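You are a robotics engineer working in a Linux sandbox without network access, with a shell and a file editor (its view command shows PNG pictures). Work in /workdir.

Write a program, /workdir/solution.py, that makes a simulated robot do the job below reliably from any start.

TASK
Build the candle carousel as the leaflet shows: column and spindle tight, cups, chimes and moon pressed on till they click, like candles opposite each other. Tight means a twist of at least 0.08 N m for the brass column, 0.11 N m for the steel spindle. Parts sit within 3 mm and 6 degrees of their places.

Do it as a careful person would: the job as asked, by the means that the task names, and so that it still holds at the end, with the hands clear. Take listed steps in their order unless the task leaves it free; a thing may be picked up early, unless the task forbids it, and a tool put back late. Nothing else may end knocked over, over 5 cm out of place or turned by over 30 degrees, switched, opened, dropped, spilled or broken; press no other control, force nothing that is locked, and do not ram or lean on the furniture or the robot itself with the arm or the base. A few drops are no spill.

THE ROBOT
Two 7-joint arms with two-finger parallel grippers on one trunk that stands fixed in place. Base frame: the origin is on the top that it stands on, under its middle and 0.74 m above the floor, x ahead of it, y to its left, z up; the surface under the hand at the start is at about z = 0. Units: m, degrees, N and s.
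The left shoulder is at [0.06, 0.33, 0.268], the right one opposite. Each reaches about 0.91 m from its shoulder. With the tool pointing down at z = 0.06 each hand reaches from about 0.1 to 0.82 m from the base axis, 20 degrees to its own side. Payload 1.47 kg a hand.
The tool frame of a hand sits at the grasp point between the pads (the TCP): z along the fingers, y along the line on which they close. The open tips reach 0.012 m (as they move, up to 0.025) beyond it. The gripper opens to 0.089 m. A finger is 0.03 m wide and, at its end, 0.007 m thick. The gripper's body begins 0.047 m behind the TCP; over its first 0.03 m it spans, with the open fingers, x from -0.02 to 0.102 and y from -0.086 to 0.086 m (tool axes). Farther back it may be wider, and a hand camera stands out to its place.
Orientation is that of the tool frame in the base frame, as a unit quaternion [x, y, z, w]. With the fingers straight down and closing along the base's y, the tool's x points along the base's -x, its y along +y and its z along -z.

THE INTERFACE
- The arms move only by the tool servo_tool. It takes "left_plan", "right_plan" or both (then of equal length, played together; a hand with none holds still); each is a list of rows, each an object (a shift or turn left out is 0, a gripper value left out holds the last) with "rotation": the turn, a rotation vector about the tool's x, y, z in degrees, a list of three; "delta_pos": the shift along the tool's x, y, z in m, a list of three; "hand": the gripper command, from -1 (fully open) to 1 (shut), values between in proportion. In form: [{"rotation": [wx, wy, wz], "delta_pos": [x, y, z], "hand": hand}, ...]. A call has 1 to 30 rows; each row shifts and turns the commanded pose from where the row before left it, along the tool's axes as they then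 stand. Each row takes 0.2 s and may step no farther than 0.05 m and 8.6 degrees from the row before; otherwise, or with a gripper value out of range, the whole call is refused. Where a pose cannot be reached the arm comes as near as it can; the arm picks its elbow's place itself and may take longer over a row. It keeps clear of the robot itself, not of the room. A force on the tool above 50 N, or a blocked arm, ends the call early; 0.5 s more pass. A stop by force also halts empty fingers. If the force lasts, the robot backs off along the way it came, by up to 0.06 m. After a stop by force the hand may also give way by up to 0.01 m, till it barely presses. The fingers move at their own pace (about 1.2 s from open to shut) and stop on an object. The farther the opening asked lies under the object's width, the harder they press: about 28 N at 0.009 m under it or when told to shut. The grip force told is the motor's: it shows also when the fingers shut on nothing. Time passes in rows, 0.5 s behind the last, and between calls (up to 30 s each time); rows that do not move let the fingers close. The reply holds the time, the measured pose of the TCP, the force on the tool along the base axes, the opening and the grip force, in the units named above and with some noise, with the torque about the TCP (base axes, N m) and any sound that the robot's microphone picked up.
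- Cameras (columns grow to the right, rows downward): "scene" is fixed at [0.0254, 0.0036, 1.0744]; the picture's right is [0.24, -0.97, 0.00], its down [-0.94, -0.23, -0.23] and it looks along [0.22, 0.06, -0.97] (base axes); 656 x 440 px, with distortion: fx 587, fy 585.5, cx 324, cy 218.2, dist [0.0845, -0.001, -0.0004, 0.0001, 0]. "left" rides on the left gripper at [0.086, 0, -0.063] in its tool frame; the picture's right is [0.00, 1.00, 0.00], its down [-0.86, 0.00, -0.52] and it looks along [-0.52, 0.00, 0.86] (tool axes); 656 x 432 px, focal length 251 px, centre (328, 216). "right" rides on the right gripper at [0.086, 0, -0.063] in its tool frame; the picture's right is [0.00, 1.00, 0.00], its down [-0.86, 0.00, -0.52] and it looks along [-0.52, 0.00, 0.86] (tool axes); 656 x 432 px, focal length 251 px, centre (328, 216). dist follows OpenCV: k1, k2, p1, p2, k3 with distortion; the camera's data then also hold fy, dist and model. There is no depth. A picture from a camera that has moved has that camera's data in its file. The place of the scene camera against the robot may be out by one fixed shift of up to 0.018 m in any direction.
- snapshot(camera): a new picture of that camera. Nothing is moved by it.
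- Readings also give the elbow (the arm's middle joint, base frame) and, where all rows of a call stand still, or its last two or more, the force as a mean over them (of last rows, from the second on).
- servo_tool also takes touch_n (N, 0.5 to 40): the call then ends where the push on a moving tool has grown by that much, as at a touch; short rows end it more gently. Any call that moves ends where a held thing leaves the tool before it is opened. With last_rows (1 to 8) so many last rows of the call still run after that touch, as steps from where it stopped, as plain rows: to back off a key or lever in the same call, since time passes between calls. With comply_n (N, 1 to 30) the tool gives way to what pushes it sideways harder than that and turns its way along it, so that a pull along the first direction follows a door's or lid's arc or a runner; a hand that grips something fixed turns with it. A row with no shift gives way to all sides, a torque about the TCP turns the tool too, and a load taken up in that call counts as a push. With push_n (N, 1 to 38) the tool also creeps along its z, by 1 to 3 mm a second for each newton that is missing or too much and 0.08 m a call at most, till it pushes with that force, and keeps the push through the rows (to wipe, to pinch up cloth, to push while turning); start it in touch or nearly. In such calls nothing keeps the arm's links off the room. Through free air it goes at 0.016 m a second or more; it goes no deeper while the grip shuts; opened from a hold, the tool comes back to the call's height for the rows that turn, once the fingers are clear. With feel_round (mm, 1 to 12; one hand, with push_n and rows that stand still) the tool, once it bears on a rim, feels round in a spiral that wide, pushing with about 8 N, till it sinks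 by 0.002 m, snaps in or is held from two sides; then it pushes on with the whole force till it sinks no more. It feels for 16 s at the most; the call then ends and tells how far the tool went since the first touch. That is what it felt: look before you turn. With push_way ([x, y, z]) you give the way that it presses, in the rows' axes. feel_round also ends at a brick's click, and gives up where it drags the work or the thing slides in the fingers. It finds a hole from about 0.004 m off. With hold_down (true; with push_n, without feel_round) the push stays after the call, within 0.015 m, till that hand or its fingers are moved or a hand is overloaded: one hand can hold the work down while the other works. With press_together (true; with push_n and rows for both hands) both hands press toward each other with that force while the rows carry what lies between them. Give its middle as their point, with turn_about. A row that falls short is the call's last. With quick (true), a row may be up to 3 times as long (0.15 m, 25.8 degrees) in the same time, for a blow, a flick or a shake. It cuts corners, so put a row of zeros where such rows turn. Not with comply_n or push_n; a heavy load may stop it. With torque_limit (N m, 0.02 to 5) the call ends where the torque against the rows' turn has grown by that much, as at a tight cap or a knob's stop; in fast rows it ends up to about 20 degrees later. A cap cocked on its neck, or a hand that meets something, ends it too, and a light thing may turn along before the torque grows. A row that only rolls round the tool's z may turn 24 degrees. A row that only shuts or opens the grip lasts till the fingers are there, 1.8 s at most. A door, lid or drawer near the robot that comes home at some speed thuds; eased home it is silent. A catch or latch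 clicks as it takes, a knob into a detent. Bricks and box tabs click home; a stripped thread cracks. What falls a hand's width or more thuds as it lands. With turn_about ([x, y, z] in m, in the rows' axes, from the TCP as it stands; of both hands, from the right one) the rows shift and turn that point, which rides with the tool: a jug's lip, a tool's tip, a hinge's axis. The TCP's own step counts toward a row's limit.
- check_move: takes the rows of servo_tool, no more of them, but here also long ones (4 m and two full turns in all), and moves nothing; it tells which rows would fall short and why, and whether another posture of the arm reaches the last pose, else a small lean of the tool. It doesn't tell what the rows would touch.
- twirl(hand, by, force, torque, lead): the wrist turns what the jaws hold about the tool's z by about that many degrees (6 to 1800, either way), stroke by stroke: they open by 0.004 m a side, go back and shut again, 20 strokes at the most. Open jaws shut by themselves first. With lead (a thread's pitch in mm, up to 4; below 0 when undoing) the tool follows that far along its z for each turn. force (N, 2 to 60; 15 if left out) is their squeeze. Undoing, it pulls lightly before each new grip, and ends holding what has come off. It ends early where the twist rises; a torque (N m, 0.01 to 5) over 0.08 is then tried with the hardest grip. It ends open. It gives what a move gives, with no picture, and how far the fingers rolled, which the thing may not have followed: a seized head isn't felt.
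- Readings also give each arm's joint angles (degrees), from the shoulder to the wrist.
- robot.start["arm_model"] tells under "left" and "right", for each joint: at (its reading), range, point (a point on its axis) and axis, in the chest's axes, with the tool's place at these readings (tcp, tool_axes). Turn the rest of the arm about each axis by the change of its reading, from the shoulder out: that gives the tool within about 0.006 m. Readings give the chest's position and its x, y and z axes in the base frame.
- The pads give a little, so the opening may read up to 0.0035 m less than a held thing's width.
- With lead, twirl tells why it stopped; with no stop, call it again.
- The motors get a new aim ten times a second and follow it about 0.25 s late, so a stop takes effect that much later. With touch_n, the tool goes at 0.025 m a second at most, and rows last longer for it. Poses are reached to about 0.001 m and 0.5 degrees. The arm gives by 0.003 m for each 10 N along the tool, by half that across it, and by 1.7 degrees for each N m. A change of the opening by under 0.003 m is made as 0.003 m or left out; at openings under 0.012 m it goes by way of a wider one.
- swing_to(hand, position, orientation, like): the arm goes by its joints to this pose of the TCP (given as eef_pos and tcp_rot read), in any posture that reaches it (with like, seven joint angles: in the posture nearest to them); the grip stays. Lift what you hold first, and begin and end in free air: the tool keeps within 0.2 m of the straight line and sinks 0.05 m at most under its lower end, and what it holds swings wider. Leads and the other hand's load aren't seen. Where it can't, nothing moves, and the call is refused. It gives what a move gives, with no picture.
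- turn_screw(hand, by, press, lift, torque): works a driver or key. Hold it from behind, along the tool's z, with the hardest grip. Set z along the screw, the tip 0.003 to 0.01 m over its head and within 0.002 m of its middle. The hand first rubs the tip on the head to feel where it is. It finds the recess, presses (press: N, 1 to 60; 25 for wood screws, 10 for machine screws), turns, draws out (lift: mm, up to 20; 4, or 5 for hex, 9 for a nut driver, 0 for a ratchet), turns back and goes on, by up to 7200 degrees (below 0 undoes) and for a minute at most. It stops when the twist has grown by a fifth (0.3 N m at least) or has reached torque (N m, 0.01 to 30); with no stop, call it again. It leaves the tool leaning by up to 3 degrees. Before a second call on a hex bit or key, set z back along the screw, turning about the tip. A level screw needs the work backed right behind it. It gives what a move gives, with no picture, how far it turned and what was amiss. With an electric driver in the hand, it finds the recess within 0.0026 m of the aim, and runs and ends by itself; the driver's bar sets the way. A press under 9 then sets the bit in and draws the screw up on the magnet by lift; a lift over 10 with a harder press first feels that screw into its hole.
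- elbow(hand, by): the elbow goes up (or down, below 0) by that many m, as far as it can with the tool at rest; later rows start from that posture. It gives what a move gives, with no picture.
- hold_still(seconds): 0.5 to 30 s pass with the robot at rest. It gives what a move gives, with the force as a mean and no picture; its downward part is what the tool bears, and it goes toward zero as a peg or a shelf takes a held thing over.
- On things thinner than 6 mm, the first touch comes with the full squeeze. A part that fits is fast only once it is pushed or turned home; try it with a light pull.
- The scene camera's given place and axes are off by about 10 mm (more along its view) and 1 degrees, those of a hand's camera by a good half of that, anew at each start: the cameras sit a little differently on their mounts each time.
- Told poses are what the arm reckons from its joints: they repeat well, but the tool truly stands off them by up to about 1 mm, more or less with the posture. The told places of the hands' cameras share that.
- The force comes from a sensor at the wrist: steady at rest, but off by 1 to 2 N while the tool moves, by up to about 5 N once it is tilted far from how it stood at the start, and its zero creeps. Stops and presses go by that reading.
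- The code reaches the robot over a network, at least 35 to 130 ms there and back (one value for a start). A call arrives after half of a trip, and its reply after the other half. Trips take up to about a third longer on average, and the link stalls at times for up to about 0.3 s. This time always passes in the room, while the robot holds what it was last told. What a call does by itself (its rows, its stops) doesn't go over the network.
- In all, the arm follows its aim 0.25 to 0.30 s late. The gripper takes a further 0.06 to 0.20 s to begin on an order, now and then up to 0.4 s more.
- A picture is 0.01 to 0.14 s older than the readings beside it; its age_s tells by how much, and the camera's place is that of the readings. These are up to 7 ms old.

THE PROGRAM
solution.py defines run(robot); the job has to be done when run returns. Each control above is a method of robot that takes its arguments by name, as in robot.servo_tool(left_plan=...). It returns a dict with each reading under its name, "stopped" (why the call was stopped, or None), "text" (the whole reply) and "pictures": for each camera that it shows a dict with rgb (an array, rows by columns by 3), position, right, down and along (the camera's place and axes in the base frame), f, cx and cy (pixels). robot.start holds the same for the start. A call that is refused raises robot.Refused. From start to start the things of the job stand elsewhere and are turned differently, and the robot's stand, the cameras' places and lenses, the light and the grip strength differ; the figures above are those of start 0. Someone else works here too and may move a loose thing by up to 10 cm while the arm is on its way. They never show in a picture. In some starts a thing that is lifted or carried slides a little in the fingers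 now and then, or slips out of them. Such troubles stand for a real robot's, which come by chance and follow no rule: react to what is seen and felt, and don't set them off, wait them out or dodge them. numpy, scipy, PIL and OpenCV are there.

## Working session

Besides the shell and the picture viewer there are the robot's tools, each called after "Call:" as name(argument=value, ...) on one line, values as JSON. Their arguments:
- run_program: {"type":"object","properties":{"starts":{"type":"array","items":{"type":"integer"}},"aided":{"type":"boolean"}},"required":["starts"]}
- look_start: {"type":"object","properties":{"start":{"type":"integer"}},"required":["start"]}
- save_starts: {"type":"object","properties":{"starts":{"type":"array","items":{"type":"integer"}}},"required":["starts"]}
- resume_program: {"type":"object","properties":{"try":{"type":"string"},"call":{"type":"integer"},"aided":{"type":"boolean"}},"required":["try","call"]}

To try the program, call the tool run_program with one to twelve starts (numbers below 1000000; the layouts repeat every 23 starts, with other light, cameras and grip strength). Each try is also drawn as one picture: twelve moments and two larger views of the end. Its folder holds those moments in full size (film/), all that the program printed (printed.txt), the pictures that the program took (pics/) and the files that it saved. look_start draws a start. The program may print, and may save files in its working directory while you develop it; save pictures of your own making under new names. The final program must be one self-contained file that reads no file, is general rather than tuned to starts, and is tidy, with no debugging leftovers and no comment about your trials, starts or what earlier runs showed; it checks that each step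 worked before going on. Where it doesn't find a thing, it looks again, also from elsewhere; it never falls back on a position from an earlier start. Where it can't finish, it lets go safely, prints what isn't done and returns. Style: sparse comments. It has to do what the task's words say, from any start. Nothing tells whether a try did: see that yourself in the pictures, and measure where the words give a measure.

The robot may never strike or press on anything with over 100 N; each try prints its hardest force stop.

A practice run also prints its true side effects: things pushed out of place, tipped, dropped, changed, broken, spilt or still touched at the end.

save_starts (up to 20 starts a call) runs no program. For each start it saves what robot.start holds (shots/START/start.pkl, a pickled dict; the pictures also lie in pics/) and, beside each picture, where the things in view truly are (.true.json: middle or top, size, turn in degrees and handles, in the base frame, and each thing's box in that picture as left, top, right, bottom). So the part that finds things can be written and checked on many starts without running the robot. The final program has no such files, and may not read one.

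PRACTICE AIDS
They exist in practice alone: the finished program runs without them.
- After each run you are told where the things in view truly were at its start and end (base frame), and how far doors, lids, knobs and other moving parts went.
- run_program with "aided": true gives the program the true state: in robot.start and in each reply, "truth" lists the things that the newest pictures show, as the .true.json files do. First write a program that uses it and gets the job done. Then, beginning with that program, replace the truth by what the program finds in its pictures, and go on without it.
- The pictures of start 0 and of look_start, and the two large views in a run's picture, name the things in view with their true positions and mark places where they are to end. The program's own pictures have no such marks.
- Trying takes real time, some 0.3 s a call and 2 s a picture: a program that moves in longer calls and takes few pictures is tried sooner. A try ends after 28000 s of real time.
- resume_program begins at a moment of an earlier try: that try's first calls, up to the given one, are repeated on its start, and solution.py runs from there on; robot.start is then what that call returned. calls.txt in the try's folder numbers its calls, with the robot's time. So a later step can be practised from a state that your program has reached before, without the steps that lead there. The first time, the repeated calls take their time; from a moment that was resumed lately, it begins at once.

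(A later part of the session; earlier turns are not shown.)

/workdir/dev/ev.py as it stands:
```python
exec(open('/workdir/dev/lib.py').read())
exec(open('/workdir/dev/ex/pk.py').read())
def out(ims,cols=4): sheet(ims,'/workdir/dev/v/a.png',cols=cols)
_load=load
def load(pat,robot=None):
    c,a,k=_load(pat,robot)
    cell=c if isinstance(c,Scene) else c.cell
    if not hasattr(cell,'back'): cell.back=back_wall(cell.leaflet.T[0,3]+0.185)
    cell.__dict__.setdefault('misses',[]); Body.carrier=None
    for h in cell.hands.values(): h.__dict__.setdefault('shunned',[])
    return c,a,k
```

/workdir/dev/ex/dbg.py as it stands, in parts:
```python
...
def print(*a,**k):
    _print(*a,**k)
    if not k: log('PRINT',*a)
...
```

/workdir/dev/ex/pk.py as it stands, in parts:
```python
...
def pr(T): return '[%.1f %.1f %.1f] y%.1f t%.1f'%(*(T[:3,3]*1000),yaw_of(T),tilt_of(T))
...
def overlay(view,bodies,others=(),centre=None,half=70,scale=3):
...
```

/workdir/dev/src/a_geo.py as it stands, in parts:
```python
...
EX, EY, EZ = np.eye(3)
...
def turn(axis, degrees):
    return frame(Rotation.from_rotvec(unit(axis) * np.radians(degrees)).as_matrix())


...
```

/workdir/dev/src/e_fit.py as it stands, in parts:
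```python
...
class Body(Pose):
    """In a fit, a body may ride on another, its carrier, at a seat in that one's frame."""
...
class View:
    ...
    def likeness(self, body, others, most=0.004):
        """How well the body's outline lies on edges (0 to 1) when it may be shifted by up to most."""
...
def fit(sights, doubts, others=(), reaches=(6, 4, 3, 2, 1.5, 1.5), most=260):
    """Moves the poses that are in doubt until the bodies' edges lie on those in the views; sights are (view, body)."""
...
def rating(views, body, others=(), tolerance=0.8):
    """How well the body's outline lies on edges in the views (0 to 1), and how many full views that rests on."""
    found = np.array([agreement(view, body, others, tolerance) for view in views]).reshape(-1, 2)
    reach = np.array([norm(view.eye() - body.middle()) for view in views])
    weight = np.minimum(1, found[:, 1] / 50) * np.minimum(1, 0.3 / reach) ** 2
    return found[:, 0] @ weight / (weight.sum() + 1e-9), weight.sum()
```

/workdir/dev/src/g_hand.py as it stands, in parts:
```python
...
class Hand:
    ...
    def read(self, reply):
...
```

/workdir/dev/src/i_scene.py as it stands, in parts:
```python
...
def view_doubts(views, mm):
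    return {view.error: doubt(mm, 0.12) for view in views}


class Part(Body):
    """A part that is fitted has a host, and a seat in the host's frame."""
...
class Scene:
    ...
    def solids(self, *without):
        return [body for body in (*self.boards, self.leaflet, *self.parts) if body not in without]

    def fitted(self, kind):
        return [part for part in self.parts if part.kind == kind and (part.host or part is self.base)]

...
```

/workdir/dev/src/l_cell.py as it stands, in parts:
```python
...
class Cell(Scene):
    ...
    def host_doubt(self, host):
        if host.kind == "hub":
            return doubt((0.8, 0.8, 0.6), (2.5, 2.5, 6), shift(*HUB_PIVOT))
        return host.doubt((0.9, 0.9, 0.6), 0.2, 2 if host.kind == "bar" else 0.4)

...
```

```bash
cd /workdir; cp -r dev/src dev/keep/src_036; for k in 63 64 65 67 68 69 71 72 82 112 120 105; do cp runs/036_start$k/log.txt dev/keep/logs/036_start$k.txt; done; grep -v '  \. ' runs/036_start120/log.txt | sed -n '55,260p' | cut -c1-220
```

```text
#77 t159 > insert left base
#79 t163 < insert True left [-0.  -0.2  4.1] 
#79 t163 > bites left
#89 t186 < bites True 
#90 t187 > screw left column
#130 t257 > sits column
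#130 t257 < sits True [350.8 -57.8 13.8] y11.4 t0.1 0.77  
#130 t257 > fetch bar
#130 t257 > inspect bar
#144 t282 < inspect 2 views m0.72 -> [205.1 -278.5 9.0] y87.6 t93.0 m0.62 moved [0.0 1.0 -0.6 | -0.8 3.9 -179.4] TRUE d[ 0.3 -0.  -0.5] y86.0 t90 
#146 t288 > pick right bar
#153 t302 > approach right bar
#157 t308 < approach TROUBLE the fingers closed to 0 mm, not on the bar
#157 t308 < pick TROUBLE the fingers closed to 0 mm, not on the bar
#157 t308 < fetch TROUBLE the fingers closed to 0 mm, not on the bar
#157 t308 PRINT Trouble: the fingers closed to 0 mm, not on the bar.
#157 t308 > recover
#161 t316 > search
#161 t316 < search [] 
#161 t316 > fetch bar
#161 t316 > inspect bar
#171 t333 < inspect 2 views m0.62 -> [204.6 -278.5 7.6] y85.7 t88.1 m0.51 moved [-0.1 0.8 -0.1 | 2.4 0.1 0.1] TRUE d[-0.2  0.1 -1.2] y86.0 t90 cpu 1.2
#173 t340 > pick right bar
#178 t351 > approach right bar
#181 t355 > lift right
#183 t359 < pick grasp [41.  0. 13.] w4.8 fam None lean 1 
#183 t359 > hand_over right
#185 t363 REFUSED swing_to right it found no way there; nothing moved [ -8. -32.  18. 158.  42.  57.  73.] from [ 60. -38. -15. 151. 125. -33. -50.] other [ -5. -48.   5. 144.   4.  85. 148.]
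#185 t363 REFUSED swing_to right it found no way there; nothing moved [ 13. -34.   8. 156.  67.  30.  36.] from [ 60. -38. -15. 151. 125. -33. -50.] other [ -5. -48.   5. 144.   4.  85. 148.]
#186 t365 REFUSED swing_to right it found no way there; nothing moved [ 13. -34.   8. 156.  67.  30.  36.] from [ 46. -37.  -8. 152. 107. -14. -24.] other [ -5. -48.   5. 144.   4.  85. 148.]
#186 t365 REFUSED swing_to right it found no way there; nothing moved [ 23. -35.   3. 155.  79.  17.  18.] from [ 46. -37.  -8. 152. 107. -14. -24.] other [ -5. -48.   5. 144.   4.  85. 148.]
#195 t376 > follow_slide right
#195 t376 < follow_slide 2 views slid [-0.0 -0.1 0.1 | -0.0 0.0 0.0] cpu 2.8
#197 t379 < hand_over TROUBLE the bar isn't in the hand as it was
#197 t379 < fetch TROUBLE the bar isn't in the hand as it was
#197 t379 PRINT Trouble: the bar isn't in the hand as it was.
#197 t379 > recover
#199 t384 > set_down right
#206 t399 > search
#206 t399 < search [] 
#206 t399 > fetch bar
#206 t399 > inspect bar
#213 t407 < inspect 2 views m0.51 -> [200.6 -166.6 7.9] y-174.1 t91.2 m0.69 moved [-1.7 -2.8 1.8 | 16.5 39.8 172.0] TRUE d[ 0.6 -0.8 -1.3] y6.0 t90 
#215 t412 > pick right bar
#218 t417 < pick TROUBLE the bar isn't where it was
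#218 t417 < fetch TROUBLE the bar isn't where it was
#218 t417 PRINT Trouble: the bar isn't where it was.
#218 t417 > recover
#220 t420 > search
#220 t420 < search [] 
#220 t420 > fetch bar
#220 t420 > inspect bar
#227 t428 < inspect 2 views m0.69 GONE [199.5 -166.3 8.4] y-173.6 t91.3 cpu 1.2
#227 t428 > search
#227 t428 > identify
#227 t428 < identify 2 views, missing [] 
#227 t428 > inspect bar
#235 t438 < inspect 2 views m0.66 -> [136.2 -182.2 7.7] y1.4 t89.1 m0.70 moved [0.1 0.1 -0.1 | 2.8 -0.1 -0.1] TRUE d[-0.  -0.4 -1.2] y2.0 t90 
#235 t438 < search [] cpu 1.1
#235 t438 > inspect bar
#244 t451 < inspect 2 views m0.70 -> [136.5 -182.5 7.4] y1.0 t89.8 m0.68 moved [0.3 0.3 -0.2 | -0.8 0.3 -0.1] TRUE d[ 0.3 -0.6 -1.6] y2.0 t90 
#246 t455 > pick right bar
#251 t464 > approach right bar
#255 t469 < approach TROUBLE the fingers closed to 8 mm, not on the bar
#255 t469 < pick TROUBLE the fingers closed to 8 mm, not on the bar
#255 t469 < fetch TROUBLE the fingers closed to 8 mm, not on the bar
#255 t469 PRINT Trouble: the fingers closed to 8 mm, not on the bar.
#255 t469 > recover
#259 t476 > search
#259 t476 < search [] 
#259 t476 > fetch bar
#259 t476 > inspect bar
#266 t485 < inspect 2 views m0.68 -> [138.5 -175.9 8.9] y-171.3 t92.9 m0.64 moved [2.2 -1.0 6.4 | 9.4 -3.8 -178.6] TRUE d[ 0.3 -0.2 -0.6] y7.0 t90 
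#268 t490 > pick right bar
#271 t498 > approach right bar
#274 t502 > lift right
#276 t507 < pick grasp [-41.    0.    8.8] w17.7 fam None lean 1 
#276 t507 > hand_over right
#283 t521 > follow_slide right
#283 t521 < follow_slide 2 views slid [0.6 -0.2 -0.1 | -0.1 0.1 0.1] 
#285 t522 > approach left bar
#290 t530 < fetch left cpu 2.8
#290 t530 > place left
#290 t530 > bring left
#294 t535 > check_carousel
#294 t535 < check_carousel True [350.8 -57.8 0.0] y11.5 t0.0 0.93/1.00 
#296 t537 travel right False cpu 0.6
#296 t537 travel right False cpu 0.5
#296 t537 travel right False cpu 0.8
#296 t537 travel right False cpu 0.5
#296 t537 travel right False cpu 0.7
#299 t545 > follow_slide left
#299 t545 < follow_slide 2 views slid [-0.1 0.0 -0.2 | 0.0 -0.2 0.1] 
#299 t545 > measure left column
#299 t545 < measure 0.74 slid [0.6 -0.0 -0.5 | -0.1 -0.9 0.1] host [351.0 -57.9 13.7] y11.5 t0.3 0.82 
#299 t545 > insert left column
#301 t552 < insert True left [-0.3 -0.1  0.2] 
#307 t560 > sits bar
#307 t560 < sits True [350.8 -57.8 89.0] y-167.1 t0.0 0.77 TRUE d[-0.2  0.2 -1.1] y13.0 t0 
#307 t560 > fetch spindle
#307 t560 > inspect spindle
#314 t566 < inspect 2 views m0.69 -> [320.1 111.0 7.9] y28.0 t0.3 m0.65 moved [0.1 0.4 1.8 | 0.0 0.2 -0.0]  
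#314 t566 > pick left spindle
#318 t571 > approach left spindle
#321 t575 > lift left
#323 t580 < pick grasp [ 0.  0. 29.] w16.1 fam (0, -1) lean 0 
#323 t580 < fetch left 
#323 t580 > place left
#323 t580 > bring left
#325 t581 > check_carousel
#325 t581 < check_carousel True [350.8 -58.2 0.0] y11.6 t0.0 0.93/1.00 
#331 t587 > follow_slide left
#331 t587 < follow_slide 2 views slid [0.0 -0.0 0.1 | 0.1 -0.0 -0.1] 
#331 t587 > measure left column
#331 t587 < measure 0.73 slid [-0.5 1.5 -1.4 | -0.0 0.3 -0.1] host [351.0 -58.0 14.1] y11.6 t0.1 0.85 
#331 t587 > insert left column
#336 t594 < insert True left [ 0.4 -0.2  7.4] 
#336 t594 > bites left
#350 t625 < bites False 
#350 t625 travel right False cpu 0.6
#356 t635 > follow_slide left
#356 t635 < follow_slide 2 views slid [-0.5 1.5 -1.4 | -0.0 0.3 -0.1] cpu 2.2
#356 t635 > measure left column
#356 t635 < measure 0.64 slid [-0.3 2.0 -1.8 | 1.5 0.2 -0.1] host [350.6 -57.9 13.9] y11.6 t0.0 0.80 
#356 t635 > insert left column
#358 t641 < insert True left [0.8 0.2 5.5] 
#358 t641 > bites left
#370 t668 < bites True 
#371 t669 > screw left spindle
#426 t770 > sits spindle
#426 t770 < sits True [350.8 -58.2 102.8] y11.6 t0.0 0.71  
#426 t770 > fetch chime
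#426 t770 > inspect chime
#435 t787 < inspect 2 views m0.90 -> [315.6 -269.1 16.6] y124.7 t1.7 m0.74 moved [-0.5 -0.2 -0.9 | -0.2 0.3 0.0]  
#435 t787 > pick right chime
#440 t793 > approach right chime
#443 t797 > lift right
#445 t801 < pick grasp [ 0.  0. 22.] w12.3 fam (0, 1) lean 0 
#445 t801 < fetch right cpu 1.0
#445 t801 > place right
#445 t801 > bring right
#447 t804 > check_carousel
#447 t804 < check_carousel True [351.0 -58.6 0.0] y11.6 t0.0 0.92/0.95 
#449 t808 travel left False cpu 0.4
#453 t812 > follow_slide right
#453 t812 < follow_slide 2 views slid [-0.5 0.2 0.1 | 0.1 0.1 -0.1] 
#453 t812 > measure right bar
#453 t812 < measure 0.82 slid [-0.7 0.4 0.4 | 0.4 -0.3 -0.1] host [351.1 -58.4 88.3] y-164.3 t0.3 0.55 
#453 t812 > insert right bar
#481 t847 < insert False left [ 0.7  0.6 16.5] 
#486 t854 > follow_slide right
#486 t854 < follow_slide 2 views slid [-0.7 0.4 0.4 | 0.4 -0.3 -0.1] 
#486 t854 > measure right bar
#486 t854 < measure 0.87 slid [-0.7 0.4 0.3 | 0.7 0.4 -0.1] host [350.3 -58.2 88.6] y-159.3 t0.3 0.79 
#486 t854 > insert right bar
#504 t878 < insert True left [0.  0.5 0.9] 
#510 t885 > sits chime
#510 t885 < sits True [389.3 -44.2 96.2] y-159.3 t0.0 0.63  
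#510 t885 > fetch chime
#510 t885 > inspect chime
#517 t893 < inspect 2 views m0.88 -> [340.0 -329.3 17.5] y-55.1 t2.0 m0.80 moved [0.5 -0.3 -0.4 | -1.5 0.1 0.0]  
#517 t893 > pick right chime
#521 t897 > approach right chime
#524 t901 > lift right
#526 t905 < pick grasp [ 0.  0. 22.] w12.3 fam (0, -1) lean 1 
#526 t905 < fetch right 
#526 t905 > place right
#526 t905 > bring right
#528 t908 > check_carousel
#528 t908 < check_carousel True [350.8 -58.5 0.0] y11.4 t0.0 0.93/1.00 
#534 t916 > follow_slide right
#534 t916 < follow_slide 2 views slid [0.1 -0.2 0.5 | -0.2 -0.2 0.1] 
#534 t916 > measure right bar
#534 t916 < measure 0.80 slid [-0.2 0.4 0.9 | 0.4 0.2 0.1] host [350.3 -58.2 88.9] y-158.9 t0.1 0.78 
#534 t916 > insert right bar
#553 t941 < insert True left [ 0.6  1.6 -0.8] 
#560 t949 > sits chime
#560 t949 < sits True [312.5 -73.3 96.2] y-158.9 t0.0 0.69  
#560 t949 > fetch cup
#560 t949 > inspect cup
#568 t963 < inspect 2 views m0.82 -> [325.2 190.8 18.9] y-55.7 t0.6 m0.71 moved [0.1 0.4 1.2 | 0.4 -0.9 -0.0] TRUE d[ 0.1 -0.   0.6] y-90.0 t0 
#568 t963 > pick left cup
#574 t978 > approach left cup
#577 t982 > lift left
#579 t987 < pick grasp [ 0.  0. 21.] w19.2 fam (0, -1) lean 1 
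#579 t987 < fetch left cpu 1.1
#579 t987 > place left
#579 t987 > bring left
#581 t989 > check_carousel
#581 t989 < check_carousel True [351.0 -58.0 0.0] y11.5 t0.0 0.93/0.95 
#587 t997 > follow_slide left
#587 t997 < follow_slide 2 views slid [0.1 -0.0 -0.2 | 0.2 -0.1 -0.1] 
#587 t997 > measure left base
#587 t997 < measure 0.74 slid [0.1 0.2 -0.3 | 0.2 -0.5 -0.1] host [351.2 -57.9 -0.6] y11.5 t0.2 0.83 
#587 t997 > insert left base
#603 t1020 < insert True left [-0.1  0.  -0.4] 
#610 t1029 > sits cup
#610 t1029 < sits True [399.5 -89.9 13.4] y11.5 t0.2 0.78 TRUE d[ 0.5  0.1 -0.8] y-51.0 t0 
#610 t1029 > fetch cup
#610 t1029 > inspect cup
#617 t1037 < inspect 2 views m0.80 -> [465.0 191.1 18.8] y21.8 t0.7 m0.68 moved [0.4 -0.0 2.1 | 0.8 -0.2 -77.5] TRUE d[ 0.1 -0.   0.6] y-90.0 t0 
#617 t1037 > pick left cup
#622 t1042 > approach left cup
#625 t1047 > lift left
#627 t1051 < pick grasp [ 0.  0. 21.] w19.2 fam (0, -1) lean 1 
#627 t1051 < fetch left cpu 1.3
```

```bash
cd /workdir && grep -E 'TIGHT|leant' runs/036_start*/log.txt runs/036_start*/printed.txt | cut -c1-160 | head -30; cat dev/t_dev.py; python3 dev/t_dev.py 2>&1 | tail -20
```

```text
exec(open('/workdir/dev/lib.py').read())
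import re,glob
st=pickle.load(open('/workdir/shots/0/start.pkl','rb'))
arm={h[0]:Arm(st['arm_model'][h],shift(*st['chest position'])) for h in HANDS}
V=lambda s:np.array(s.split(),float)
rows=[]
for f in sorted(glob.glob('/workdir/runs/03*/log.txt')):
    for l in open(f):
        if m:=re.search(r'swing (.) .* q \[([^\]]*)\] off (\d+)(?: like \[([^\]]*)\])?',l):
            if 'left the tool' in l: continue
            h=m.group(1); q=V(m.group(2)); off=int(m.group(3)); like=V(m.group(4)) if m.group(4) else q
            rows.append((h,q,like,off,f[14:-8]+l.split()[0],bool(m.group(4)),0))
        elif m:=re.search(r'REFUSED swing_to (\w+) (.*?) \[([^\]]*)\] from \[([^\]]*)\]',l):
            rows.append((m.group(1)[0],V(m.group(3)),V(m.group(3)),0,f[14:-8]+l.split()[0],True,1))
def feat(h,q):
    A=arm[h]; b=A.balls(q)[0]; T=A.pose(q)[0]; L=A.links(q[None])[0]; w=apply(L[5],A.points[5]); w=apply(L[5],A.shoulder+(-0.025,0,0.6355)); e=b[16]
    return norm((w-A.shoulder)[:2]),w[2],e[2],w[2]-e[2],T[2,3],T[2,2],norm(w-A.shoulder)
F=np.array([feat(r[0],r[2]) for r in rows]); ref=np.array([r[6] for r in rows])==1
bad=np.array([r[3]>=12 and abs(r[1][1])>8 for r in rows])
np.set_printoptions(precision=3,suppress=True,linewidth=200)
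if __name__=='__main__':
  for r,f in zip(rows,F):
    if r[3]>=12 and abs(r[1][1])>8: print(r[4],r[0],r[2].astype(int),'off',r[3],'known' if r[5] else '',f)
  print('r x wrist z: bad/refused/all')
  for lo in np.arange(0,0.3,0.03):
    print('%.2f'%lo,*['%2d/%3d/%-4d'%(bad[m].sum(),ref[m].sum(),m.sum()) for z in np.arange(0.25,0.85,0.07) for m in [(F[:,0]>=lo)&(F[:,0]<lo+0.03+(lo>0.26))&(F[:,1]>=z)&(F[:,1]<z+0.07)]])
  print(np.arange(0.25,0.85,0.07))
034_start51#612 r [  75  -49  -44  106 -156  -26  -74] off 235  [0.28  0.666 0.489 0.177 0.642 0.087 0.487]
035_start61#873 l [-67 -59 -10 118  60 118 110] off 207 known [ 0.073  0.702  0.463  0.238  0.602 -0.498  0.44 ]
035_start61#875 l [   2  -30  -16  110 -120  -36  -43] off 253 known [ 0.237  0.676  0.547  0.129  0.624 -0.092  0.472]
035_start97#298 l [-27 -75  -8 123  18 112 127] off 207 known [ 0.086  0.678  0.394  0.284  0.493 -0.86   0.419]
035_start97#300 l [-18 -50  29 161 -33 -35  42] off 95 known [ 0.179  0.423  0.491 -0.068  0.464 -0.03   0.237]
035_start97#314 l [-54 -62  -5 122  57 112  86] off 82 known [ 0.041  0.689  0.452  0.237  0.573 -0.563  0.423]
035_start97#325 l [-49 -65 -14 113  33 113 159] off 92 known [ 0.107  0.715  0.438  0.277  0.571 -0.707  0.46 ]
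035_start97#326 l [-67 -59 -10 118  60 118 110] off 42 known [ 0.073  0.702  0.463  0.238  0.602 -0.498  0.44 ]
r x wrist z: bad/refused/all
0.00  0/  0/0     0/  0/0     0/  0/0     0/  0/0     0/  0/0     0/  0/0     1/  0/2     0/  0/0     0/  0/0   
0.03  0/  0/0     0/  0/0     0/  0/0     0/  0/3     0/  0/1     0/  0/0     1/  0/1     0/  0/0     0/  0/0   
0.06  0/  0/0     0/  0/0     0/  0/13    0/  0/119   0/  0/27    0/  0/1     3/  0/4     0/  0/0     0/  0/0   
0.09  0/  0/0     0/ 14/33    0/  0/84    0/  0/108   0/  0/3     0/  0/3     1/  0/3     0/  0/0     0/  0/0   
0.12  0/  0/1     0/ 18/184   0/  0/222   0/  0/140   0/  1/36    0/  0/8     0/  0/3     0/  0/0     0/  0/0   
0.15  0/  5/12    0/  3/286   1/  2/369   0/  0/174   0/  5/2802  0/  1/91    0/  1/27    0/  0/2     0/  0/0   
0.18  0/  8/82    0/  8/486   0/  9/680   0/  1/323   1/  2/44    0/  0/18    0/  0/2     0/  0/0     0/  0/2   
0.21  0/  5/65    0/  7/653   0/ 32/812   0/ 11/248   0/  8/58    1/  0/10    2/  0/4     0/  0/2     0/  0/0   
0.24  0/  1/85    2/ 11/630   0/ 51/697   1/ 38/273   0/ 15/89    0/  0/13    0/  0/7     0/  0/2     0/  0/0   
0.27  0/  2/73    0/ 20/2236  0/135/2169  0/129/1824  1/ 32/916   3/  0/61    0/  0/111   0/  0/7     0/  0/0   
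[0.25 0.32 0.39 0.46 0.53 0.6  0.67 0.74 0.81]
```

```bash
cd /workdir && awk '/^#30[0-9] |^#3[1-9][0-9] |^#4[0-2][0-9] /' runs/036_start120/log.txt | cut -c1-175 | sed -e 's/q \[.*\] *\(off [0-9]*\)\?//' 
```

```text
#300 t547   . servo l [351.1 -57.2 142.8] F [ 0.4 -0.3 -0.7] Mz 0.02 o 17.1 
#301 t552   . servo l [350.7 -57.5 116.2] F [ 0.1 -0.6  0.6] Mz 0.02 o 17.1 !! stopped in row 21 (left hand): TOUCH; 
#301 t552 < insert True left [-0.3 -0.1  0.2] 
#302 t553   . servo l [350.7 -57.5 116.1] F [ 0.4 -0.5  0.2] Mz 0.02 o 25.5 
#303 t554   . servo l [351.  -56.9 136.3] F [ 0.2 -0.5  0.2] Mz 0.01 o 25.5 
#304 t554   . snap right
#305 t559   . swing r [ 299.7 -319.7  300.6] F [ 0.4 -1.6  1.2] Mz -0.01 o 26.0 
#306 t560   . servo l [351.  -57.4 154.3] F [ 0.3 -0.3  0. ] Mz 0.02 o 25.5 
#307 t560   . snap left
#307 t560 > sits bar
#307 t560 < sits True [350.8 -57.8 89.0] y-167.1 t0.0 0.77 TRUE d[-0.2  0.2 -1.1] y13.0 t0 
#307 t560 > fetch spindle
#307 t560 > inspect spindle
#308 t562   . swing l [280.8 102.1 150.2] F [ 0.2 -0.6  0.2] Mz 0.01 o 25.5 
#309 t562   . servo l [280.4 101.4 116.1] F [ 0.5 -0.6  0.4] Mz 0.02 o 25.5 
#310 t562   . snap left
#311 t564   . servo l [281.  102.  150.4] F [ 0.3 -0.4  0.2] Mz 0.01 o 25.5 
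#312 t565   . swing l [334.6  95.5 154.3] F [1.4 0.9 0.3] Mz 0.16 o 25.5 
#313 t566   . servo l [334.6  95.1 122.8] F [1.4 0.9 0.5] Mz 0.16 o 25.5 
#314 t566   . snap left
#314 t566 < inspect 2 views m0.69 -> [320.1 111.0 7.9] y28.0 t0.3 m0.65 moved [0.1 0.4 1.8 | 0.0 0.2 -0.0]  
#314 t566 > pick left spindle
#315 t568   . servo l [334.2  94.7 154.7] F [1.4 1.1 0.7] Mz 0.17 o 25.5 
#316 t570   . swing l [320.4 111.4 158.5] F [ 0.4 -0.4  0.4] Mz 0.02 o 25.5 
#317 t571   . servo l [320.3 111.   81.7] F [ 0.8 -1.   0.6] Mz 0.03 o 25.5 
#318 t571   . snap left
#318 t571 > approach left spindle
#319 t572   . servo l [320.8 110.5  76.8] F [ 0.2 -0.2  0.2] Mz 0.02 o 25.5 
#320 t574   . servo l [321.3 110.3  52.1] F [ 0.5 -0.4  0. ] Mz 0.02 o 25.5 
#321 t575   . servo l [320.9 110.5  51.6] F [ 0.3 -0.3  0.2] Mz 0.02 o 16.0 
#321 t575 > lift left
#322 t578   . servo l [321.  110.6  68.7] F [ 0.3 -0.3 -0.3] Mz 0.01 o 16.0 
#323 t580   . servo l [320.8 110.7 159.2] F [ 0.4 -0.4 -0.5] Mz 0.01 o 16.0 
#323 t580 < pick grasp [ 0.  0. 29.] w16.1 fam (0, -1) lean 0 
#323 t580 < fetch left 
#323 t580 > place left
#323 t580 > bring left
#324 t581   . swing l [351.6 -58.1 170.5] F [ 0.5 -0.3 -0.7] Mz 0.02 o 16.0 
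#325 t581   . snap left
#325 t581 > check_carousel
#325 t581 < check_carousel True [350.8 -58.2 0.0] y11.6 t0.0 0.93/1.00 
#326 t582   . servo l [350.6 -57.6 171.6] F [ 0.3 -0.4 -0.3] Mz 0.01 o 16.0 
#327 t584   . servo l [350.9 -58.1 161.9] F [ 0.4 -0.3 -0.5] Mz 0.01 o 16.0 
#328 t587   . swing r [ 350.9 -174.9  203.5] F [ 0.3 -1.4  0.2] Mz 0.06 o 26.0 
#329 t587   . servo r [ 350.6 -174.5  186.9] F [ 0.7 -1.4  0.3] Mz 0.11 o 26.0 
#330 t587   . snap right
#331 t587   . snap left
#331 t587 > follow_slide left
#331 t587 < follow_slide 2 views slid [0.0 -0.0 0.1 | 0.1 -0.0 -0.1] 
#331 t587 > measure left column
#331 t587 < measure 0.73 slid [-0.5 1.5 -1.4 | -0.0 0.3 -0.1] host [351.0 -58.0 14.1] y11.6 t0.1 0.85 
#331 t587 > insert left column
#332 t589   . servo l [352.1 -59.5 159.9] F [ 0.4 -0.4 -0.5] Mz 0.02 o 16.0 
#333 t591   . servo l [352.4 -59.5 155.3] F [0.2 0.  0.5] Mz 0.02 o 16.0 !! stopped in row 6 (left hand): TOUCH; 
#334 t592   . servo l [352.3 -59.2 158.4] F [ 0.2 -0.3 -0.7] Mz 0.02 o 16.0 
#335 t593   . servo l [352.4 -59.3 158.8] F [ 0.3 -0.3 -0.5] Mz 0.02 o 16.0 
#336 t594   . servo l [352.3 -59.3 154.8] F [ 0.  -0.1 -0.4] Mz 0.02 o 16.0 !! stopped in row 4 (left hand): TOUCH; 
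#336 t594 < insert True left [ 0.4 -0.2  7.4] 
#336 t594 > bites left
#337 t595   . servo r [ 350.3 -174.5  203.1] F [ 0.3 -1.4  0.2] Mz 0.05 o 26.0 
#338 t598   . swing r [ 299.9 -319.8  299.8] F [ 0.2 -1.4  1. ] Mz -0.02 o 26.0 
#339 t600   . servo l [352.3 -59.4 156.5] F [ 0.2 -0.6 -0.6] Mz 0.01 o 16.0 
#340 t604   . servo l [350.7 -56.5 155.7] F [ 0.3 -0.6 -0.4] Mz 0.02 o 16.0 
#341 t604   . servo l [350.6 -56.5 155.5] F [ 0.2 -0.5 -0.5] Mz 0.01 o 16.0 
#342 t611   . servo l [349.5 -59.  155.7] F [-0.3  0.4  0.9] Mz 0.02 o 16.0 
#343 t613   . servo l [349.3 -57.8 155.7] F [-1.2  1.   1.4] Mz 0.02 o 16.0 
#344 t614   . servo l [349.2 -57.7 155.7] F [-0.2 -0.   0.5] Mz 0.02 o 16.0 
#345 t616   . servo l [349.4 -57.5 157.1] F [ 0.4 -0.5 -0.4] Mz 0.01 o 16.0 
#346 t617   . servo l [349.5 -57.7 157.9] F [ 0.4 -0.5 -0.5] Mz 0.01 o 16.0 
#347 t618   . servo l [349.4 -57.4 158.7] F [ 0.4 -0.5 -0.5] Mz 0.01 o 16.0 
#348 t619   . servo l [349.2 -57.6 160.1] F [ 0.3 -0.5 -0.5] Mz 0.02 o 16.0 
#349 t620   . servo l [349.7 -57.5 172.1] F [ 0.3 -0.3 -0.5] Mz 0.01 o 16.0 
#350 t625   . servo l [352.5 -58.8 172.1] F [ 0.5 -0.3 -0.2] Mz 0.02 o 16.0 
#350 t625 < bites False 
#350 t625 travel right False cpu 0.6
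#351 t628   . swing r [ 274.2 -316.2  323.6] F [ 0.3 -1.5  1.1] Mz -0.01 o 26.0 
#352 t633   . swing r [ 135.3 -127.8  343. ] F [ 0.1 -3.3  0.3] Mz 0.44 o 26.0 
#353 t634   . swing r [236.1 -77.8 203.9] F [-0.5 -3.4  0.3] Mz 0.44 o 26.0 
#354 t635   . servo r [236.9 -79.1 186.9] F [-0.1 -3.4  0.4] Mz 0.45 o 26.0 
#355 t635   . snap right
#356 t635   . snap left
#356 t635 > follow_slide left
#356 t635 < follow_slide 2 views slid [-0.5 1.5 -1.4 | -0.0 0.3 -0.1] cpu 2.2
#356 t635 > measure left column
#356 t635 < measure 0.64 slid [-0.3 2.0 -1.8 | 1.5 0.2 -0.1] host [350.6 -57.9 13.9] y11.6 t0.0 0.80 
#356 t635 > insert left column
#357 t639   . servo l [351.2 -58.8 161. ] F [ 0.4 -0.6 -0.4] Mz 0.02 o 16.0 
#358 t641   . servo l [351.8 -58.3 153.2] F [0.4 0.3 0.6] Mz 0.03 o 16.0 !! stopped in row 7 (left hand): TOUCH; 
#358 t641 < insert True left [0.8 0.2 5.5] 
#358 t641 > bites left
#359 t642   . servo r [236.8 -79.  203.3] F [ 0.  -3.6  0.1] Mz 0.47 o 26.0 
#360 t644   . swing r [ 135.8 -127.5  343.1] F [ 0.2 -3.2  0.2] Mz 0.43 o 26.0 
#361 t649   . swing r [ 273.8 -316.4  323.4] F [ 0.4 -1.2  0.8] Mz -0.01 o 26.0 
#362 t650   . swing r [ 300.2 -319.8  300. ] F [ 0.  -1.2  0.8] Mz 0.00 o 26.0 
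#363 t651   . servo l [351.7 -58.2 153.2] F [ 0.9 -0.6 -1.9] Mz 0.02 o 16.0 
#364 t655   . servo l [350.9 -57.  153.6] F [-0.2 -0.1 -3.2] Mz 0.01 o 16.0 
#365 t656   . servo l [350.9 -57.  153.6] F [-0.2  0.4 -0.6] Mz 0.03 o 16.0 
#366 t662   . servo l [350.1 -58.1 152.9] F [0.1 0.1 0.4] Mz 0.01 o 16.0 
#367 t664   . servo l [350.2 -57.6 152.9] F [-0.1 -0.1  0.7] Mz 0.03 o 16.0 
#368 t665   . servo l [350.2 -57.5 152.9] F [ 0.7 -1.  -2. ] Mz 0.00 o 16.0 
#369 t667   . servo l [350.1 -57.4 152.9] F [ 1.  -1.4 -5. ] Mz 0.01 o 16.0 
#370 t668   . servo l [350.2 -57.5 152.9] F [ 0.3 -0.4 -3.2] Mz 0.01 o 16.0 
#370 t668 < bites True 
#371 t669   . servo l [350.  -57.4 154.1] F [ 0.3 -0.6 -0.6] Mz 0.01 o 24.9 
#371 t669 > screw left spindle
#372 t670   . servo l [350.5 -57.3 154.7] F [ 0.6 -0.5  0.1] Mz 0.00 o 24.9 
#373 t673   . servo l [350.9 -57.5 153.8] F [ 0.4 -0.5  0.4] Mz 0.01 o 24.9 
#374 t674   . servo l [350.9 -57.5 153.8] F [ 0.5 -0.5  0.5] Mz 0.02 o 16.0 
#375 t679   . servo l [350.6 -57.8 153.1] F [ 0.5 -1.   0.5] Mz 0.01 o 16.0 
#376 t680   . servo l [350.6 -57.8 153.1] F [ 0.4 -0.8  0.4] Mz 0.04 o 16.0 
#377 t681   . servo l [350.6 -57.8 153.1] F [ 0.6 -0.7  0.4] Mz 0.02 o 16.0 
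#378 t682   . servo l [350.8 -58.  153.5] F [ 0.3 -0.5 -0.4] Mz 0.02 o 25.5 
#379 t686   . servo l [350.6 -57.6 153.6] F [ 0.3 -0.6  0.4] Mz 0.02 o 25.5 
#380 t687   . servo l [350.8 -57.6 153.6] F [ 0.9 -0.6  0.3] Mz 0.01 o 16.0 
#381 t691   . servo l [350.7 -57.8 152.9] F [ 0.2 -0.3  0.5] Mz 0.00 o 16.0 
#382 t692   . servo l [350.7 -57.8 152.9] F [ 0.2 -0.6  0.3] Mz 0.03 o 16.0 
#383 t694   . servo l [350.7 -57.8 152.9] F [ 0.3 -0.7  0.5] Mz 0.02 o 16.0 
#384 t695   . servo l [350.7 -57.8 152.8] F [ 0.4 -0.7  0.5] Mz 0.02 o 25.5 
#385 t698   . servo l [350.9 -57.6 152.8] F [ 0.4 -0.6  0.3] Mz 0.01 o 25.5 
#386 t700   . servo l [350.9 -57.6 152.8] F [ 0.3 -0.8  0.4] Mz 0.00 o 15.7 
#387 t704   . servo l [350.8 -57.8 152. ] F [ 0.1 -0.5  0.7] Mz 0.01 o 15.7 
#388 t705   . servo l [350.8 -57.8 152. ] F [ 0.1 -0.8  0.5] Mz 0.03 o 15.7 
#389 t706   . servo l [350.7 -57.8 152. ] F [ 0.1 -0.7  0.5] Mz 0.02 o 15.7 
#390 t707   . servo l [350.8 -57.8 153. ] F [ 0.3 -0.8  0.1] Mz 0.02 o 26.0 
#391 t711   . servo l [350.8 -57.7 152.2] F [ 0.1 -0.5  0.3] Mz 0.01 o 26.0 
#392 t712   . servo l [350.7 -57.7 152.2] F [-0.  -0.5  0.3] Mz 0.02 o 16.0 
#393 t716   . servo l [350.7 -57.9 151.3] F [ 0.3 -0.6  0.3] Mz 0.00 o 16.0 
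#394 t717   . servo l [350.6 -57.9 151.3] F [ 0.6 -1.3  0.1] Mz 0.01 o 16.0 
#395 t719   . servo l [350.7 -57.9 151.3] F [ 0.4 -1.2  0.4] Mz 0.03 o 16.0 
#396 t720   . servo l [351.1 -58.3 151.8] F [ 0.1 -0.8 -0.3] Mz 0.02 o 25.5 
#397 t723   . servo l [351.1 -57.7 152.1] F [ 0.1 -0.8  0.2] Mz 0.02 o 26.0 
#398 t725   . servo l [350.9 -57.7 152.1] F [-0.1 -0.7  0.4] Mz 0.03 o 15.7 
#399 t728   . servo l [350.9 -57.8 151.4] F [ 0.3 -0.7  0.3] Mz -0.01 o 15.7 
#400 t729   . servo l [350.9 -57.8 151.3] F [ 0.3 -0.8  0.5] Mz 0.01 o 15.7 
#401 t731   . servo l [350.8 -57.8 151.3] F [ 0.4 -0.7  0.4] Mz 0.01 o 15.7 
#402 t732   . servo l [350.8 -57.8 151.3] F [ 0.3 -0.5  0.5] Mz 0.00 o 26.0 
#403 t735   . servo l [351.1 -57.4 150.9] F [ 0.3 -1.   0.1] Mz 0.01 o 26.0 
#404 t737   . servo l [350.9 -57.4 150.9] F [ 0.  -0.8  0.4] Mz 0.01 o 16.0 
#405 t742   . servo l [350.6 -58.1 150. ] F [-1.1 -0.1  0. ] Mz 0.00 o 16.0 
#406 t743   . servo l [350.5 -58.  150. ] F [-0.2 -0.7 -0.1] Mz 0.02 o 16.0 
#407 t744   . servo l [350.4 -57.9 150. ] F [ 0.2 -0.7 -0. ] Mz 0.02 o 16.0 
#408 t745   . servo l [350.8 -58.3 150.3] F [ 0.1 -0.7 -0.9] Mz 0.02 o 25.5 
#409 t749   . servo l [350.8 -57.7 150.7] F [ 0.2 -0.7  0.2] Mz 0.01 o 25.5 
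#410 t750   . servo l [350.7 -57.7 150.7] F [ 0.3 -0.6  0.2] Mz 0.01 o 16.0 
#411 t754   . servo l [350.9 -57.6 150.1] F [ 0.5 -0.7  0.2] Mz -0.02 o 15.7 !! stopped in row 13 (left hand): the torque grew by the am
#412 t755   . servo l [350.9 -57.6 150.1] F [ 0.4 -0.7  0.1] Mz 0.07 o 15.7 
#413 t757   . servo l [350.9 -57.6 150.1] F [ 0.  -0.8  0.2] Mz 0.09 o 15.7 
#414 t758   . servo l [350.9 -57.6 150.1] F [ 0.  -0.6  0.1] Mz 0.10 o 15.7 
#415 t759   . servo l [350.9 -57.6 150.1] F [-0.1 -0.8  0.2] Mz 0.12 o 15.7 
#416 t760   . servo l [350.9 -57.6 150.1] F [ 0.2 -1.   0.1] Mz 0.11 o 15.7 
#417 t762   . servo l [350.9 -57.6 150.1] F [ 0.2 -0.6  0.3] Mz 0.12 o 15.7 
#418 t763   . servo l [350.9 -57.6 150.1] F [ 0.2 -0.6  0.5] Mz 0.12 o 15.7 
#419 t764   . servo l [350.9 -57.6 150.1] F [ 0.2 -0.6  0.4] Mz 0.16 o 15.7 
#420 t766   . servo l [350.9 -57.6 150.1] F [ 0.2 -1.   0.1] Mz 0.14 o 15.7 
#421 t767   . servo l [351.  -57.6 150.1] F [ 0.2 -1.   0.2] Mz 0.15 o 16.0 
#422 t768   . servo l [351.1 -57.6 150.1] F [ 0.1 -1.1  0.2] Mz 0.18 o 16.0 
#423 t769   . servo l [351.1 -57.6 150. ] F [ 0.1 -0.8  0.1] Mz 0.01 o 25.5 
#424 t770   . servo l [350.6 -57.9 170.2] F [ 0.3 -0.7  0. ] Mz 0.01 o 25.5 
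#425 t770   . snap right
#426 t770   . snap left
#426 t770 > sits spindle
#426 t770 < sits True [350.8 -58.2 102.8] y11.6 t0.0 0.71  
#426 t770 > fetch chime
#426 t770 > inspect chime
#427 t772   . swing l [351.1 -57.1 240.1] F [ 0.2 -0.8 -0.3] Mz 0.02 o 25.5 
#428 t779   . swing l [300.1 320.2 300.1] F [ 0.2 -0.7  0.3] Mz 0.02 o 25.5 
#429 t780   . swing r [ 353.7 -246.6  150.9] F [ 0.3 -1.4  1.7] Mz -0.01 o 26.0 
```

```bash
cd /workdir && cat dev/src/c_parts.py | sed -n 1,104p; cat dev/src/i_scene.py | sed -n 1,110p
```

```text
# ---------------------------------------------------------------- the parts and the gripper (sizes in mm)

def base_plan():
    pins = [rod(2.6, 13, 22.6, x=58 * np.cos(a), y=58 * np.sin(a), n=12) for a in np.radians([45, 135, 225, 315])]
    rings = [(circle(r, 14, n=64), EZ, tone) for r, tone in ((72.3, 1), (70, -1), (19.8, 1), (17.5, -1))]
    return [lathe((77.8, 2.5), (77.8, 9.6), (72.5, 14), n=96), rod(2.9, 13, 24.6, n=12), *pins], rings, 0, 2


def bar_plan():
    pins = [rod(2.4, 6, 17.7, x=x, n=10) for x in (-41, 41)]
    holes = [(circle(4, 13.5, n=16), EZ, 0), (circle(4, 0, n=16), -EZ, 0)]
    return [block((-48.3, 48.3), (-5.6, 5.6), (0, 6.7)), rod(8.8, 0, 13.5), *pins], holes


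def hub_plan():
    turns = [turn(EZ, 72 * k) for k in range(5)]
    sockets = [apply(T, block((12.9, 24.7), (-5.9, 5.9), (5, 19.2))) for T in turns]
    mouths = [(apply(T, square(3.15, 19.2, 18.8)), EZ, -1) for T in turns]
    return [rod(25.9, 3.6, 6.6, n=48), rod(9.1, 0, 21.7), rod(2.5, 20, 33.3, n=12), *sockets], mouths


def vane_plan():
    outline = ((12.5, 5.2), (54.3, 15.5), (60.6, 14.8), (65.9, 10.3), (71, 3.2))
    blade = [(x, side * half, z) for x, half in outline for side in (-1, 1) for z in (-0.6, 0.6)]
    return [block((-2.7, 2.7), (-2.9, 2.9), (-13.8, 1)), block((-2.7, 13.1), (-2.9, 2.9), (0, 13)),
            apply(shift(0, 0, 6.75) @ turn(EX, 28), blade)], ()


def moon_plan():
    outer, inner = np.radians(np.linspace(52, 310, 13)), np.radians(np.linspace(76.5, 285.5, 13))
    outer = np.c_[2.2 + 13.8 * np.cos(outer), 30.9 + 13.8 * np.sin(outer)]
    inner = np.c_[8.1 + 11.1 * np.cos(inner), 31 + 11.1 * np.sin(inner)]
    crescent = [[(x, y, z) for x, z in (*outer[k:k + 2], *inner[k:k + 2]) for y in (-1.73, 1.73)] for k in range(12)]
    return [rod(6.83, 0, 15.6), *crescent], [bore()]


def bore(r=3.0):
    return circle(r, 0, n=12), -EZ, -1


def plan_of(name):
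    """The convex pieces, the marks, the tone and the sample spacing."""
    return {
        "base": base_plan, "bar": bar_plan, "hub": hub_plan, "vane": vane_plan, "moon": moon_plan,
        "column": lambda: ([rod(8.85, 0, 74.5), rod(3.85, 74, 87.5, n=16), lathe((2.7, 86), (2.7, 97.5), (1.7, 98.5), n=16)],
                           [bore()]),
        "spindle": lambda: ([lathe((7.85, 0), (7.95, 39), (2.9, 51)), lathe((1.9, 50), (1.9, 69.8), (0.9, 71.7), n=12)],
                            [bore()]),
        "chime": lambda: ([lathe((16.75, 0), (16.75, 1), (15.85, 5), (12.8, 10.5), (6.8, 15.4), n=32), rod(5.9, 14, 27.7)],
                          [bore(), (circle(6, 0), -EZ, 1)]),
        "cup": lambda: ([rod(8.45, 0, 12), rod(16, 11.4, 13, n=32), rod(9.8, 12, 27.5)],
                        [bore(), (circle(7.2, 27.5, n=24), EZ, 0)]),
        "candle": lambda: ([lathe((6.4, 0), (6.4, 93.7), (2.3, 99.3))], (), 0, 1.6),
        "board": lambda: ([block((-145, 145), (-120, 120), (17.5, 18))], (), 1, 5),
        "leaflet": lambda: ([np.vstack([block((x, x + 1), (-210.5, 210.5), (z,)) for x, z in ((0, 0.5), (146, 258))])],
                            (), 1, 7),
        "finger": lambda: ([np.vstack([block((-15.1, 15.1), (0.15, 7), (-37, -1.3)), block((-13.9, 13.9), (0.15, 7), (-0.1,))]),
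                            block((-7.4, 7.4), (6, 13.7), (-37, -10.5))], (), -1),
    }[name]()


@functools.cache
def shape_of(kind, above=-99):
    """The shape of a thing, or what shows of it above a level when it stands in a hole."""
    pieces, *rest = plan_of(kind.split()[-1])
    return Shape([np.maximum(piece, (-999, -999, above)) for piece in pieces], *rest)


# Each kind of part: what it may look like, how many there are, and its level at the top of a board's hole.
KINDS = {"hub": ("brass", 1, None), "cup": ("brass", 4, None), "column": ("brass", 1, 10), "moon": ("brass", 1, None),
         "chime": ("copper", 2, None), "purple candle": ("purple", 2, 14), "bar": ("black", 1, None),
         "vane": ("pale", 5, -1.5), "white candle": ("pale", 2, 14), "spindle": ("dull pale", 1, 10)}


def knuckle_angle(opening):
    return np.arccos((opening / 2 - 0.009) / 0.055) - np.arctan2(42.04, 35.46)


def tip_of(opening):
    """How far the finger tips reach beyond the TCP."""
    a = knuckle_angle(opening)
    return 0.012 + 0.03546 * np.sin(a) + 0.04204 * (np.cos(a) - 1)


@functools.cache
def gripper_shape(millimetres, camera=True):
    """Two pads, two backings, then the links, the body, the camera and the wrist."""
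    h, tip = millimetres / 2, tip_of(millimetres * MM) / MM
    knee = apply(turn(EX, np.degrees(knuckle_angle(millimetres * MM))), (0, 45, 18))[1:] + (35, -91)

    def link(half, r, *joints):
        return np.vstack([circle(r, x, y, z, n=8)[:, [2, 0, 1]] for y, z in joints for x in (-half, half)])

    finger = [block((-15.2, 15.2), (h, h + 7), (tip - 40, tip)), block((-7.5, 7.5), (h + 6, h + 14), (tip - 42, tip - 10)),
              link(15, 8, (20, -76), (h + 11, tip - 46)), link(9, 9, (h + 11, tip - 46), (h + 26, tip - 61)),
              link(9, 9, (35, -91), knee, (h + 26, tip - 61))]
    body = [np.vstack([block((-22, 28), (-44, 44), (-47,)), block((-24, 30), (-53, 53), (-70,)),
                       lathe((38, -100), (38, -150), n=12), block((-24, 24), (-53, 53), (-120,))]),
            block((-58, -30), (-18, 18), (-128, -83)), block((76, 108), (-16, 16), (-104, -68)),
            np.vstack([block((30,), (-14, 14), (-132, -112)), block((95,), (-14, 14), (-108, -88))]),
            rod(40, -280, -150, n=8)]
    return Solid([p * (1, side, 1) for p in finger for side in (1, -1)] + body[:5 if camera else 2])


# ---------------------------------------------------------------- what is where

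def slab(xs, ys, zs, spacing=400):
    return Body(Solid([block(xs, ys, zs)], spacing))


def easel(T, half):
    return Body(Solid([np.vstack([block((-1, 260), (-half, half), (0,)), block((145, 150), (-half, half), (260,))])], 30), T)


def side_wall(y):
    return Body(slab((-900, 900), (0, 500), (0, 1500)).shape, shift(y=y))


def back_wall(x):
    return Body(slab((0, 500), (-900, 900), (0, 1500)).shape, shift(x))


def merit_of(part):
    return part.merit


def view_doubts(views, mm):
    return {view.error: doubt(mm, 0.12) for view in views}


class Part(Body):
    """A part that is fitted has a host, and a seat in the host's frame."""

    def __init__(self, kind, T, shape=None):
        super().__init__(shape or shape_of(kind), T)
        self.kind, self.merit, self.host, self.seat = kind, 0.0, None, None

    def doubt(self, mm, tilt, yaw):
        return doubt(mm, (tilt, tilt, yaw if self.shape.turned else 1e-3), shift(*self.shape.middle))


class Scene:
    def __init__(self):
        self.parts, self.boards, self.base, self.misses = [], [], None, []
        self.room = [slab((-300, 900), (-900, 900), (-50, 0)), slab((-120, 85), (-60, 60), (0, 135), 12),
                     slab((-110, 25), (-30, 30), (0, 900), 40)]
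        self.wall, self.back, self.leaflet = side_wall(0.45), back_wall(0.66), easel(shift(0.46), 400)
        self.clutter = [slab((100, 550), (-500, 455), (0, 110), 60)]

    @property
    def fixtures(self):
        return [*self.room, self.wall, self.back, self.leaflet, *self.boards, *self.clutter]

    def solids(self, *without):
        return [body for body in (*self.boards, self.leaflet, *self.parts) if body not in without]

    def fitted(self, kind):
        return [part for part in self.parts if part.kind == kind and (part.host or part is self.base)]

    def loose(self, kind):
        return [part for part in self.parts if part.kind == kind and not part.host]

    def missing(self):
        return [kind for kind, (_, count, _) in KINDS.items() if sum(part.kind == kind for part in self.parts) < count]

    def unfitted(self):
        return [kind for kind in JOINTS for _ in range(KINDS[kind][1] - len(self.fitted(kind)))]

    def carousel(self):
        return [part for part in self.parts if part.host or part is self.base]

    def level(self):
        """The height that no loose part reaches, wherever it is put."""
        return 0.018 + max([0.05] + [2 * shape_of(kind).middle[2] for kind in self.unfitted()])

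    def top(self):
        return max(part.skin()[:, 2].max() for part in self.carousel())

    def floor(self, points):
        """Height of the surface under each point."""
        height = np.zeros(points.shape[:-1])
        for board in self.boards:
            height[(np.abs(apply(inv(board.T), points)[..., :2]) < (0.145, 0.12)).all(-1)] = 0.018
        if self.base:
            height[norm(points[..., :2] - self.base.T[:2, 3]) < 0.075] = 0.014
        return height

    def openness(self, points, part):
        """How good the points are for the part to lie at: near a hand, and far from other parts, edges and the robot."""
        rims = [body.skin() for body in (*self.solids(part), *self.room[1:])]
        rims += [circle(0.065, 0, 0.06, y) for y in (-0.33, 0.33)]
        room = cKDTree(np.vstack(rims)[:, :2]).query(points[:, :2])[0].clip(max=0.07)
        return room + 0.3 * norm(points - self.base.T[:3, 3]).clip(max=0.2) - 0.06 * norm(np.abs(points) - (0.34, 0.18, 0))

    def seats(self, kind):
        """The places still free for a kind of part, as hosts and poses on them."""
        joint = JOINTS[kind]
        hosts = self.fitted(joint.host)
        if joint.host == "cup":
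            bar = inv(self.fitted("bar")[0].T)
            hosts = [cup for cup in hosts if (np.prod(apply(bar, cup.T[:3, 3])[:2]) > 0) == (kind == "purple candle")]
        spots = [turn(EZ, bearing) @ shift(joint.radius * MM, 0, joint.level * MM) for bearing in joint.bearings]
        return [(host, spot) for host in hosts for spot in spots
                if not any(part.host is host and norm(part.seat[:3, 3] - spot[:3, 3]) < 0.006 for part in self.parts)]

    def attach(self, part, host, seat):
        sag = turn(EY, 2.6 * (part.kind == "vane"))
        part.host, part.seat = host, seat @ sag if part.shape.turned else shift(*seat[:3, 3])
        self.parts.append(self.parts.pop(self.parts.index(part)))
        self.settle()

    def detach(self, part):
```

```bash
cd /workdir && ls runs/036_start120 runs/036_start120/pics | head -30; ls runs/036_start120/raw | sed -n 40,80p | tr '\n' ' '; ls runs/036_start120/ev | sed -n 25,70p | tr '\n' ' '
```

```text
runs/036_start120:
calls.txt
ev
film
film.png
log.txt
pics
printed.txt
raw
solution.py

runs/036_start120/pics:
000_left.json
000_left.png
000_right.json
000_right.png
000_scene.json
000_scene.png
001_left.json
001_left.png
002_right.json
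002_right.png
008_right.json
008_right.png
011_right.json
011_right.png
013_right.json
013_right.png
016_right.json
016_right.png
0209.png 0213.png 0218.png 0223.png 0227.png 0231.png 0235.png 0239.png 0244.png 0251.png 0262.png 0266.png 0271.png 0280.png 0283.png 0285.png 0294.png 0298.png 0299.png 0304.png 0307.png 0310.png 0314.png 0318.png 0325.png 0330.png 0331.png 0355.png 0356.png 0425.png 0426.png 0431.png 0435.png 0440.png 0447.png 0452.png 0453.png 0485.png 0486.png 0507.png 0510.png 0283_follow_slide.pkl 0290_place.pkl 0294_check_carousel.pkl 0299_follow_slide.pkl 0299_insert.pkl 0299_measure.pkl 0307_fetch.pkl 0307_sits.pkl 0314_pick.pkl 0323_place.pkl 0325_check_carousel.pkl 0331_follow_slide.pkl 0331_insert.pkl 0331_measure.pkl 0356_follow_slide.pkl 0356_insert.pkl 0356_measure.pkl 0426_fetch.pkl 0426_sits.pkl 0435_pick.pkl 0445_place.pkl 0447_check_carousel.pkl 0453_follow_slide.pkl 0453_insert.pkl 0453_measure.pkl 0486_follow_slide.pkl 0486_insert.pkl 0486_measure.pkl 0510_fetch.pkl 0510_sits.pkl 0517_pick.pkl 0526_place.pkl 0528_check_carousel.pkl 0534_follow_slide.pkl 0534_insert.pkl 0534_measure.pkl 0560_fetch.pkl 0560_sits.pkl 0568_pick.pkl 0579_place.pkl 0581_check_carousel.pkl 0587_follow_slide.pkl 0587_insert.pkl 0587_measure.pkl 0610_fetch.pkl 0610_sits.pkl 
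```

```bash
cd /workdir && cat > /tmp/v1.py <<'E'
exec(open('/workdir/dev/ev.py').read())
ims=[]
for ev in ('0307_sits','0331_measure','0356_measure','0426_sits'):
    c,a,k=load('036_start120/ev/%s.pkl'%ev)
    views=a[1]
    bar=c.fitted('bar')[0]
    for v in views:
        b=Part('bar',bar.T); e=view_doubts([v],1.0)
        best=max(range(-12,13,1),key=lambda y:v.likeness(Body(bar.shape,bar.T@turn(EZ,y)),c.solids(bar)))
        b.T=bar.T@turn(EZ,best)
        fit([(v,b)],{b:c.host_doubt(bar)},c.solids(bar))
        print(ev,best,pr(bar.T),pr(b.T),rating([v],b,c.solids(bar)))
        ims.append(overlay(v,[bar],c.solids(bar),half=110,scale=2))
out(ims)
E
python3 /tmp/v1.py
```

```text
0307_sits 0 [350.8 -57.8 89.0] y-167.0 t0.0 [351.1 -57.8 88.9] y-167.2 t0.0 (np.float64(0.7566681208794737), np.float64(1.0))
0307_sits 0 [350.8 -57.8 89.0] y-167.0 t0.0 [350.3 -58.2 88.3] y-167.1 t0.0 (np.float64(0.8367810169410492), np.float64(0.9085394672487046))
0331_measure 0 [350.8 -58.2 89.0] y-167.0 t0.0 [351.4 -57.8 89.1] y-167.1 t0.0 (np.float64(0.7716335614282758), np.float64(1.0))
0331_measure 0 [350.8 -58.2 89.0] y-167.0 t0.0 [351.1 -58.5 88.3] y-166.9 t0.0 (np.float64(0.7834478930802571), np.float64(1.0))
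0356_measure 0 [350.8 -58.2 89.0] y-167.0 t0.0 [351.0 -57.6 88.9] y-167.3 t0.0 (np.float64(0.7108572596703835), np.float64(1.0))
0356_measure 0 [350.8 -58.2 89.0] y-167.0 t0.0 [350.5 -57.9 88.5] y-167.3 t0.0 (np.float64(0.7622243919667031), np.float64(1.0))
0426_sits 8 [350.8 -58.2 89.0] y-167.0 t0.0 [350.7 -58.2 89.2] y-159.2 t0.0 (np.float64(0.8438942219456956), np.float64(1.0))
0426_sits 8 [350.8 -58.2 89.0] y-167.0 t0.0 [350.4 -59.2 88.5] y-159.0 t0.0 (np.float64(0.8152652811824626), np.float64(0.5030171741337932))
```

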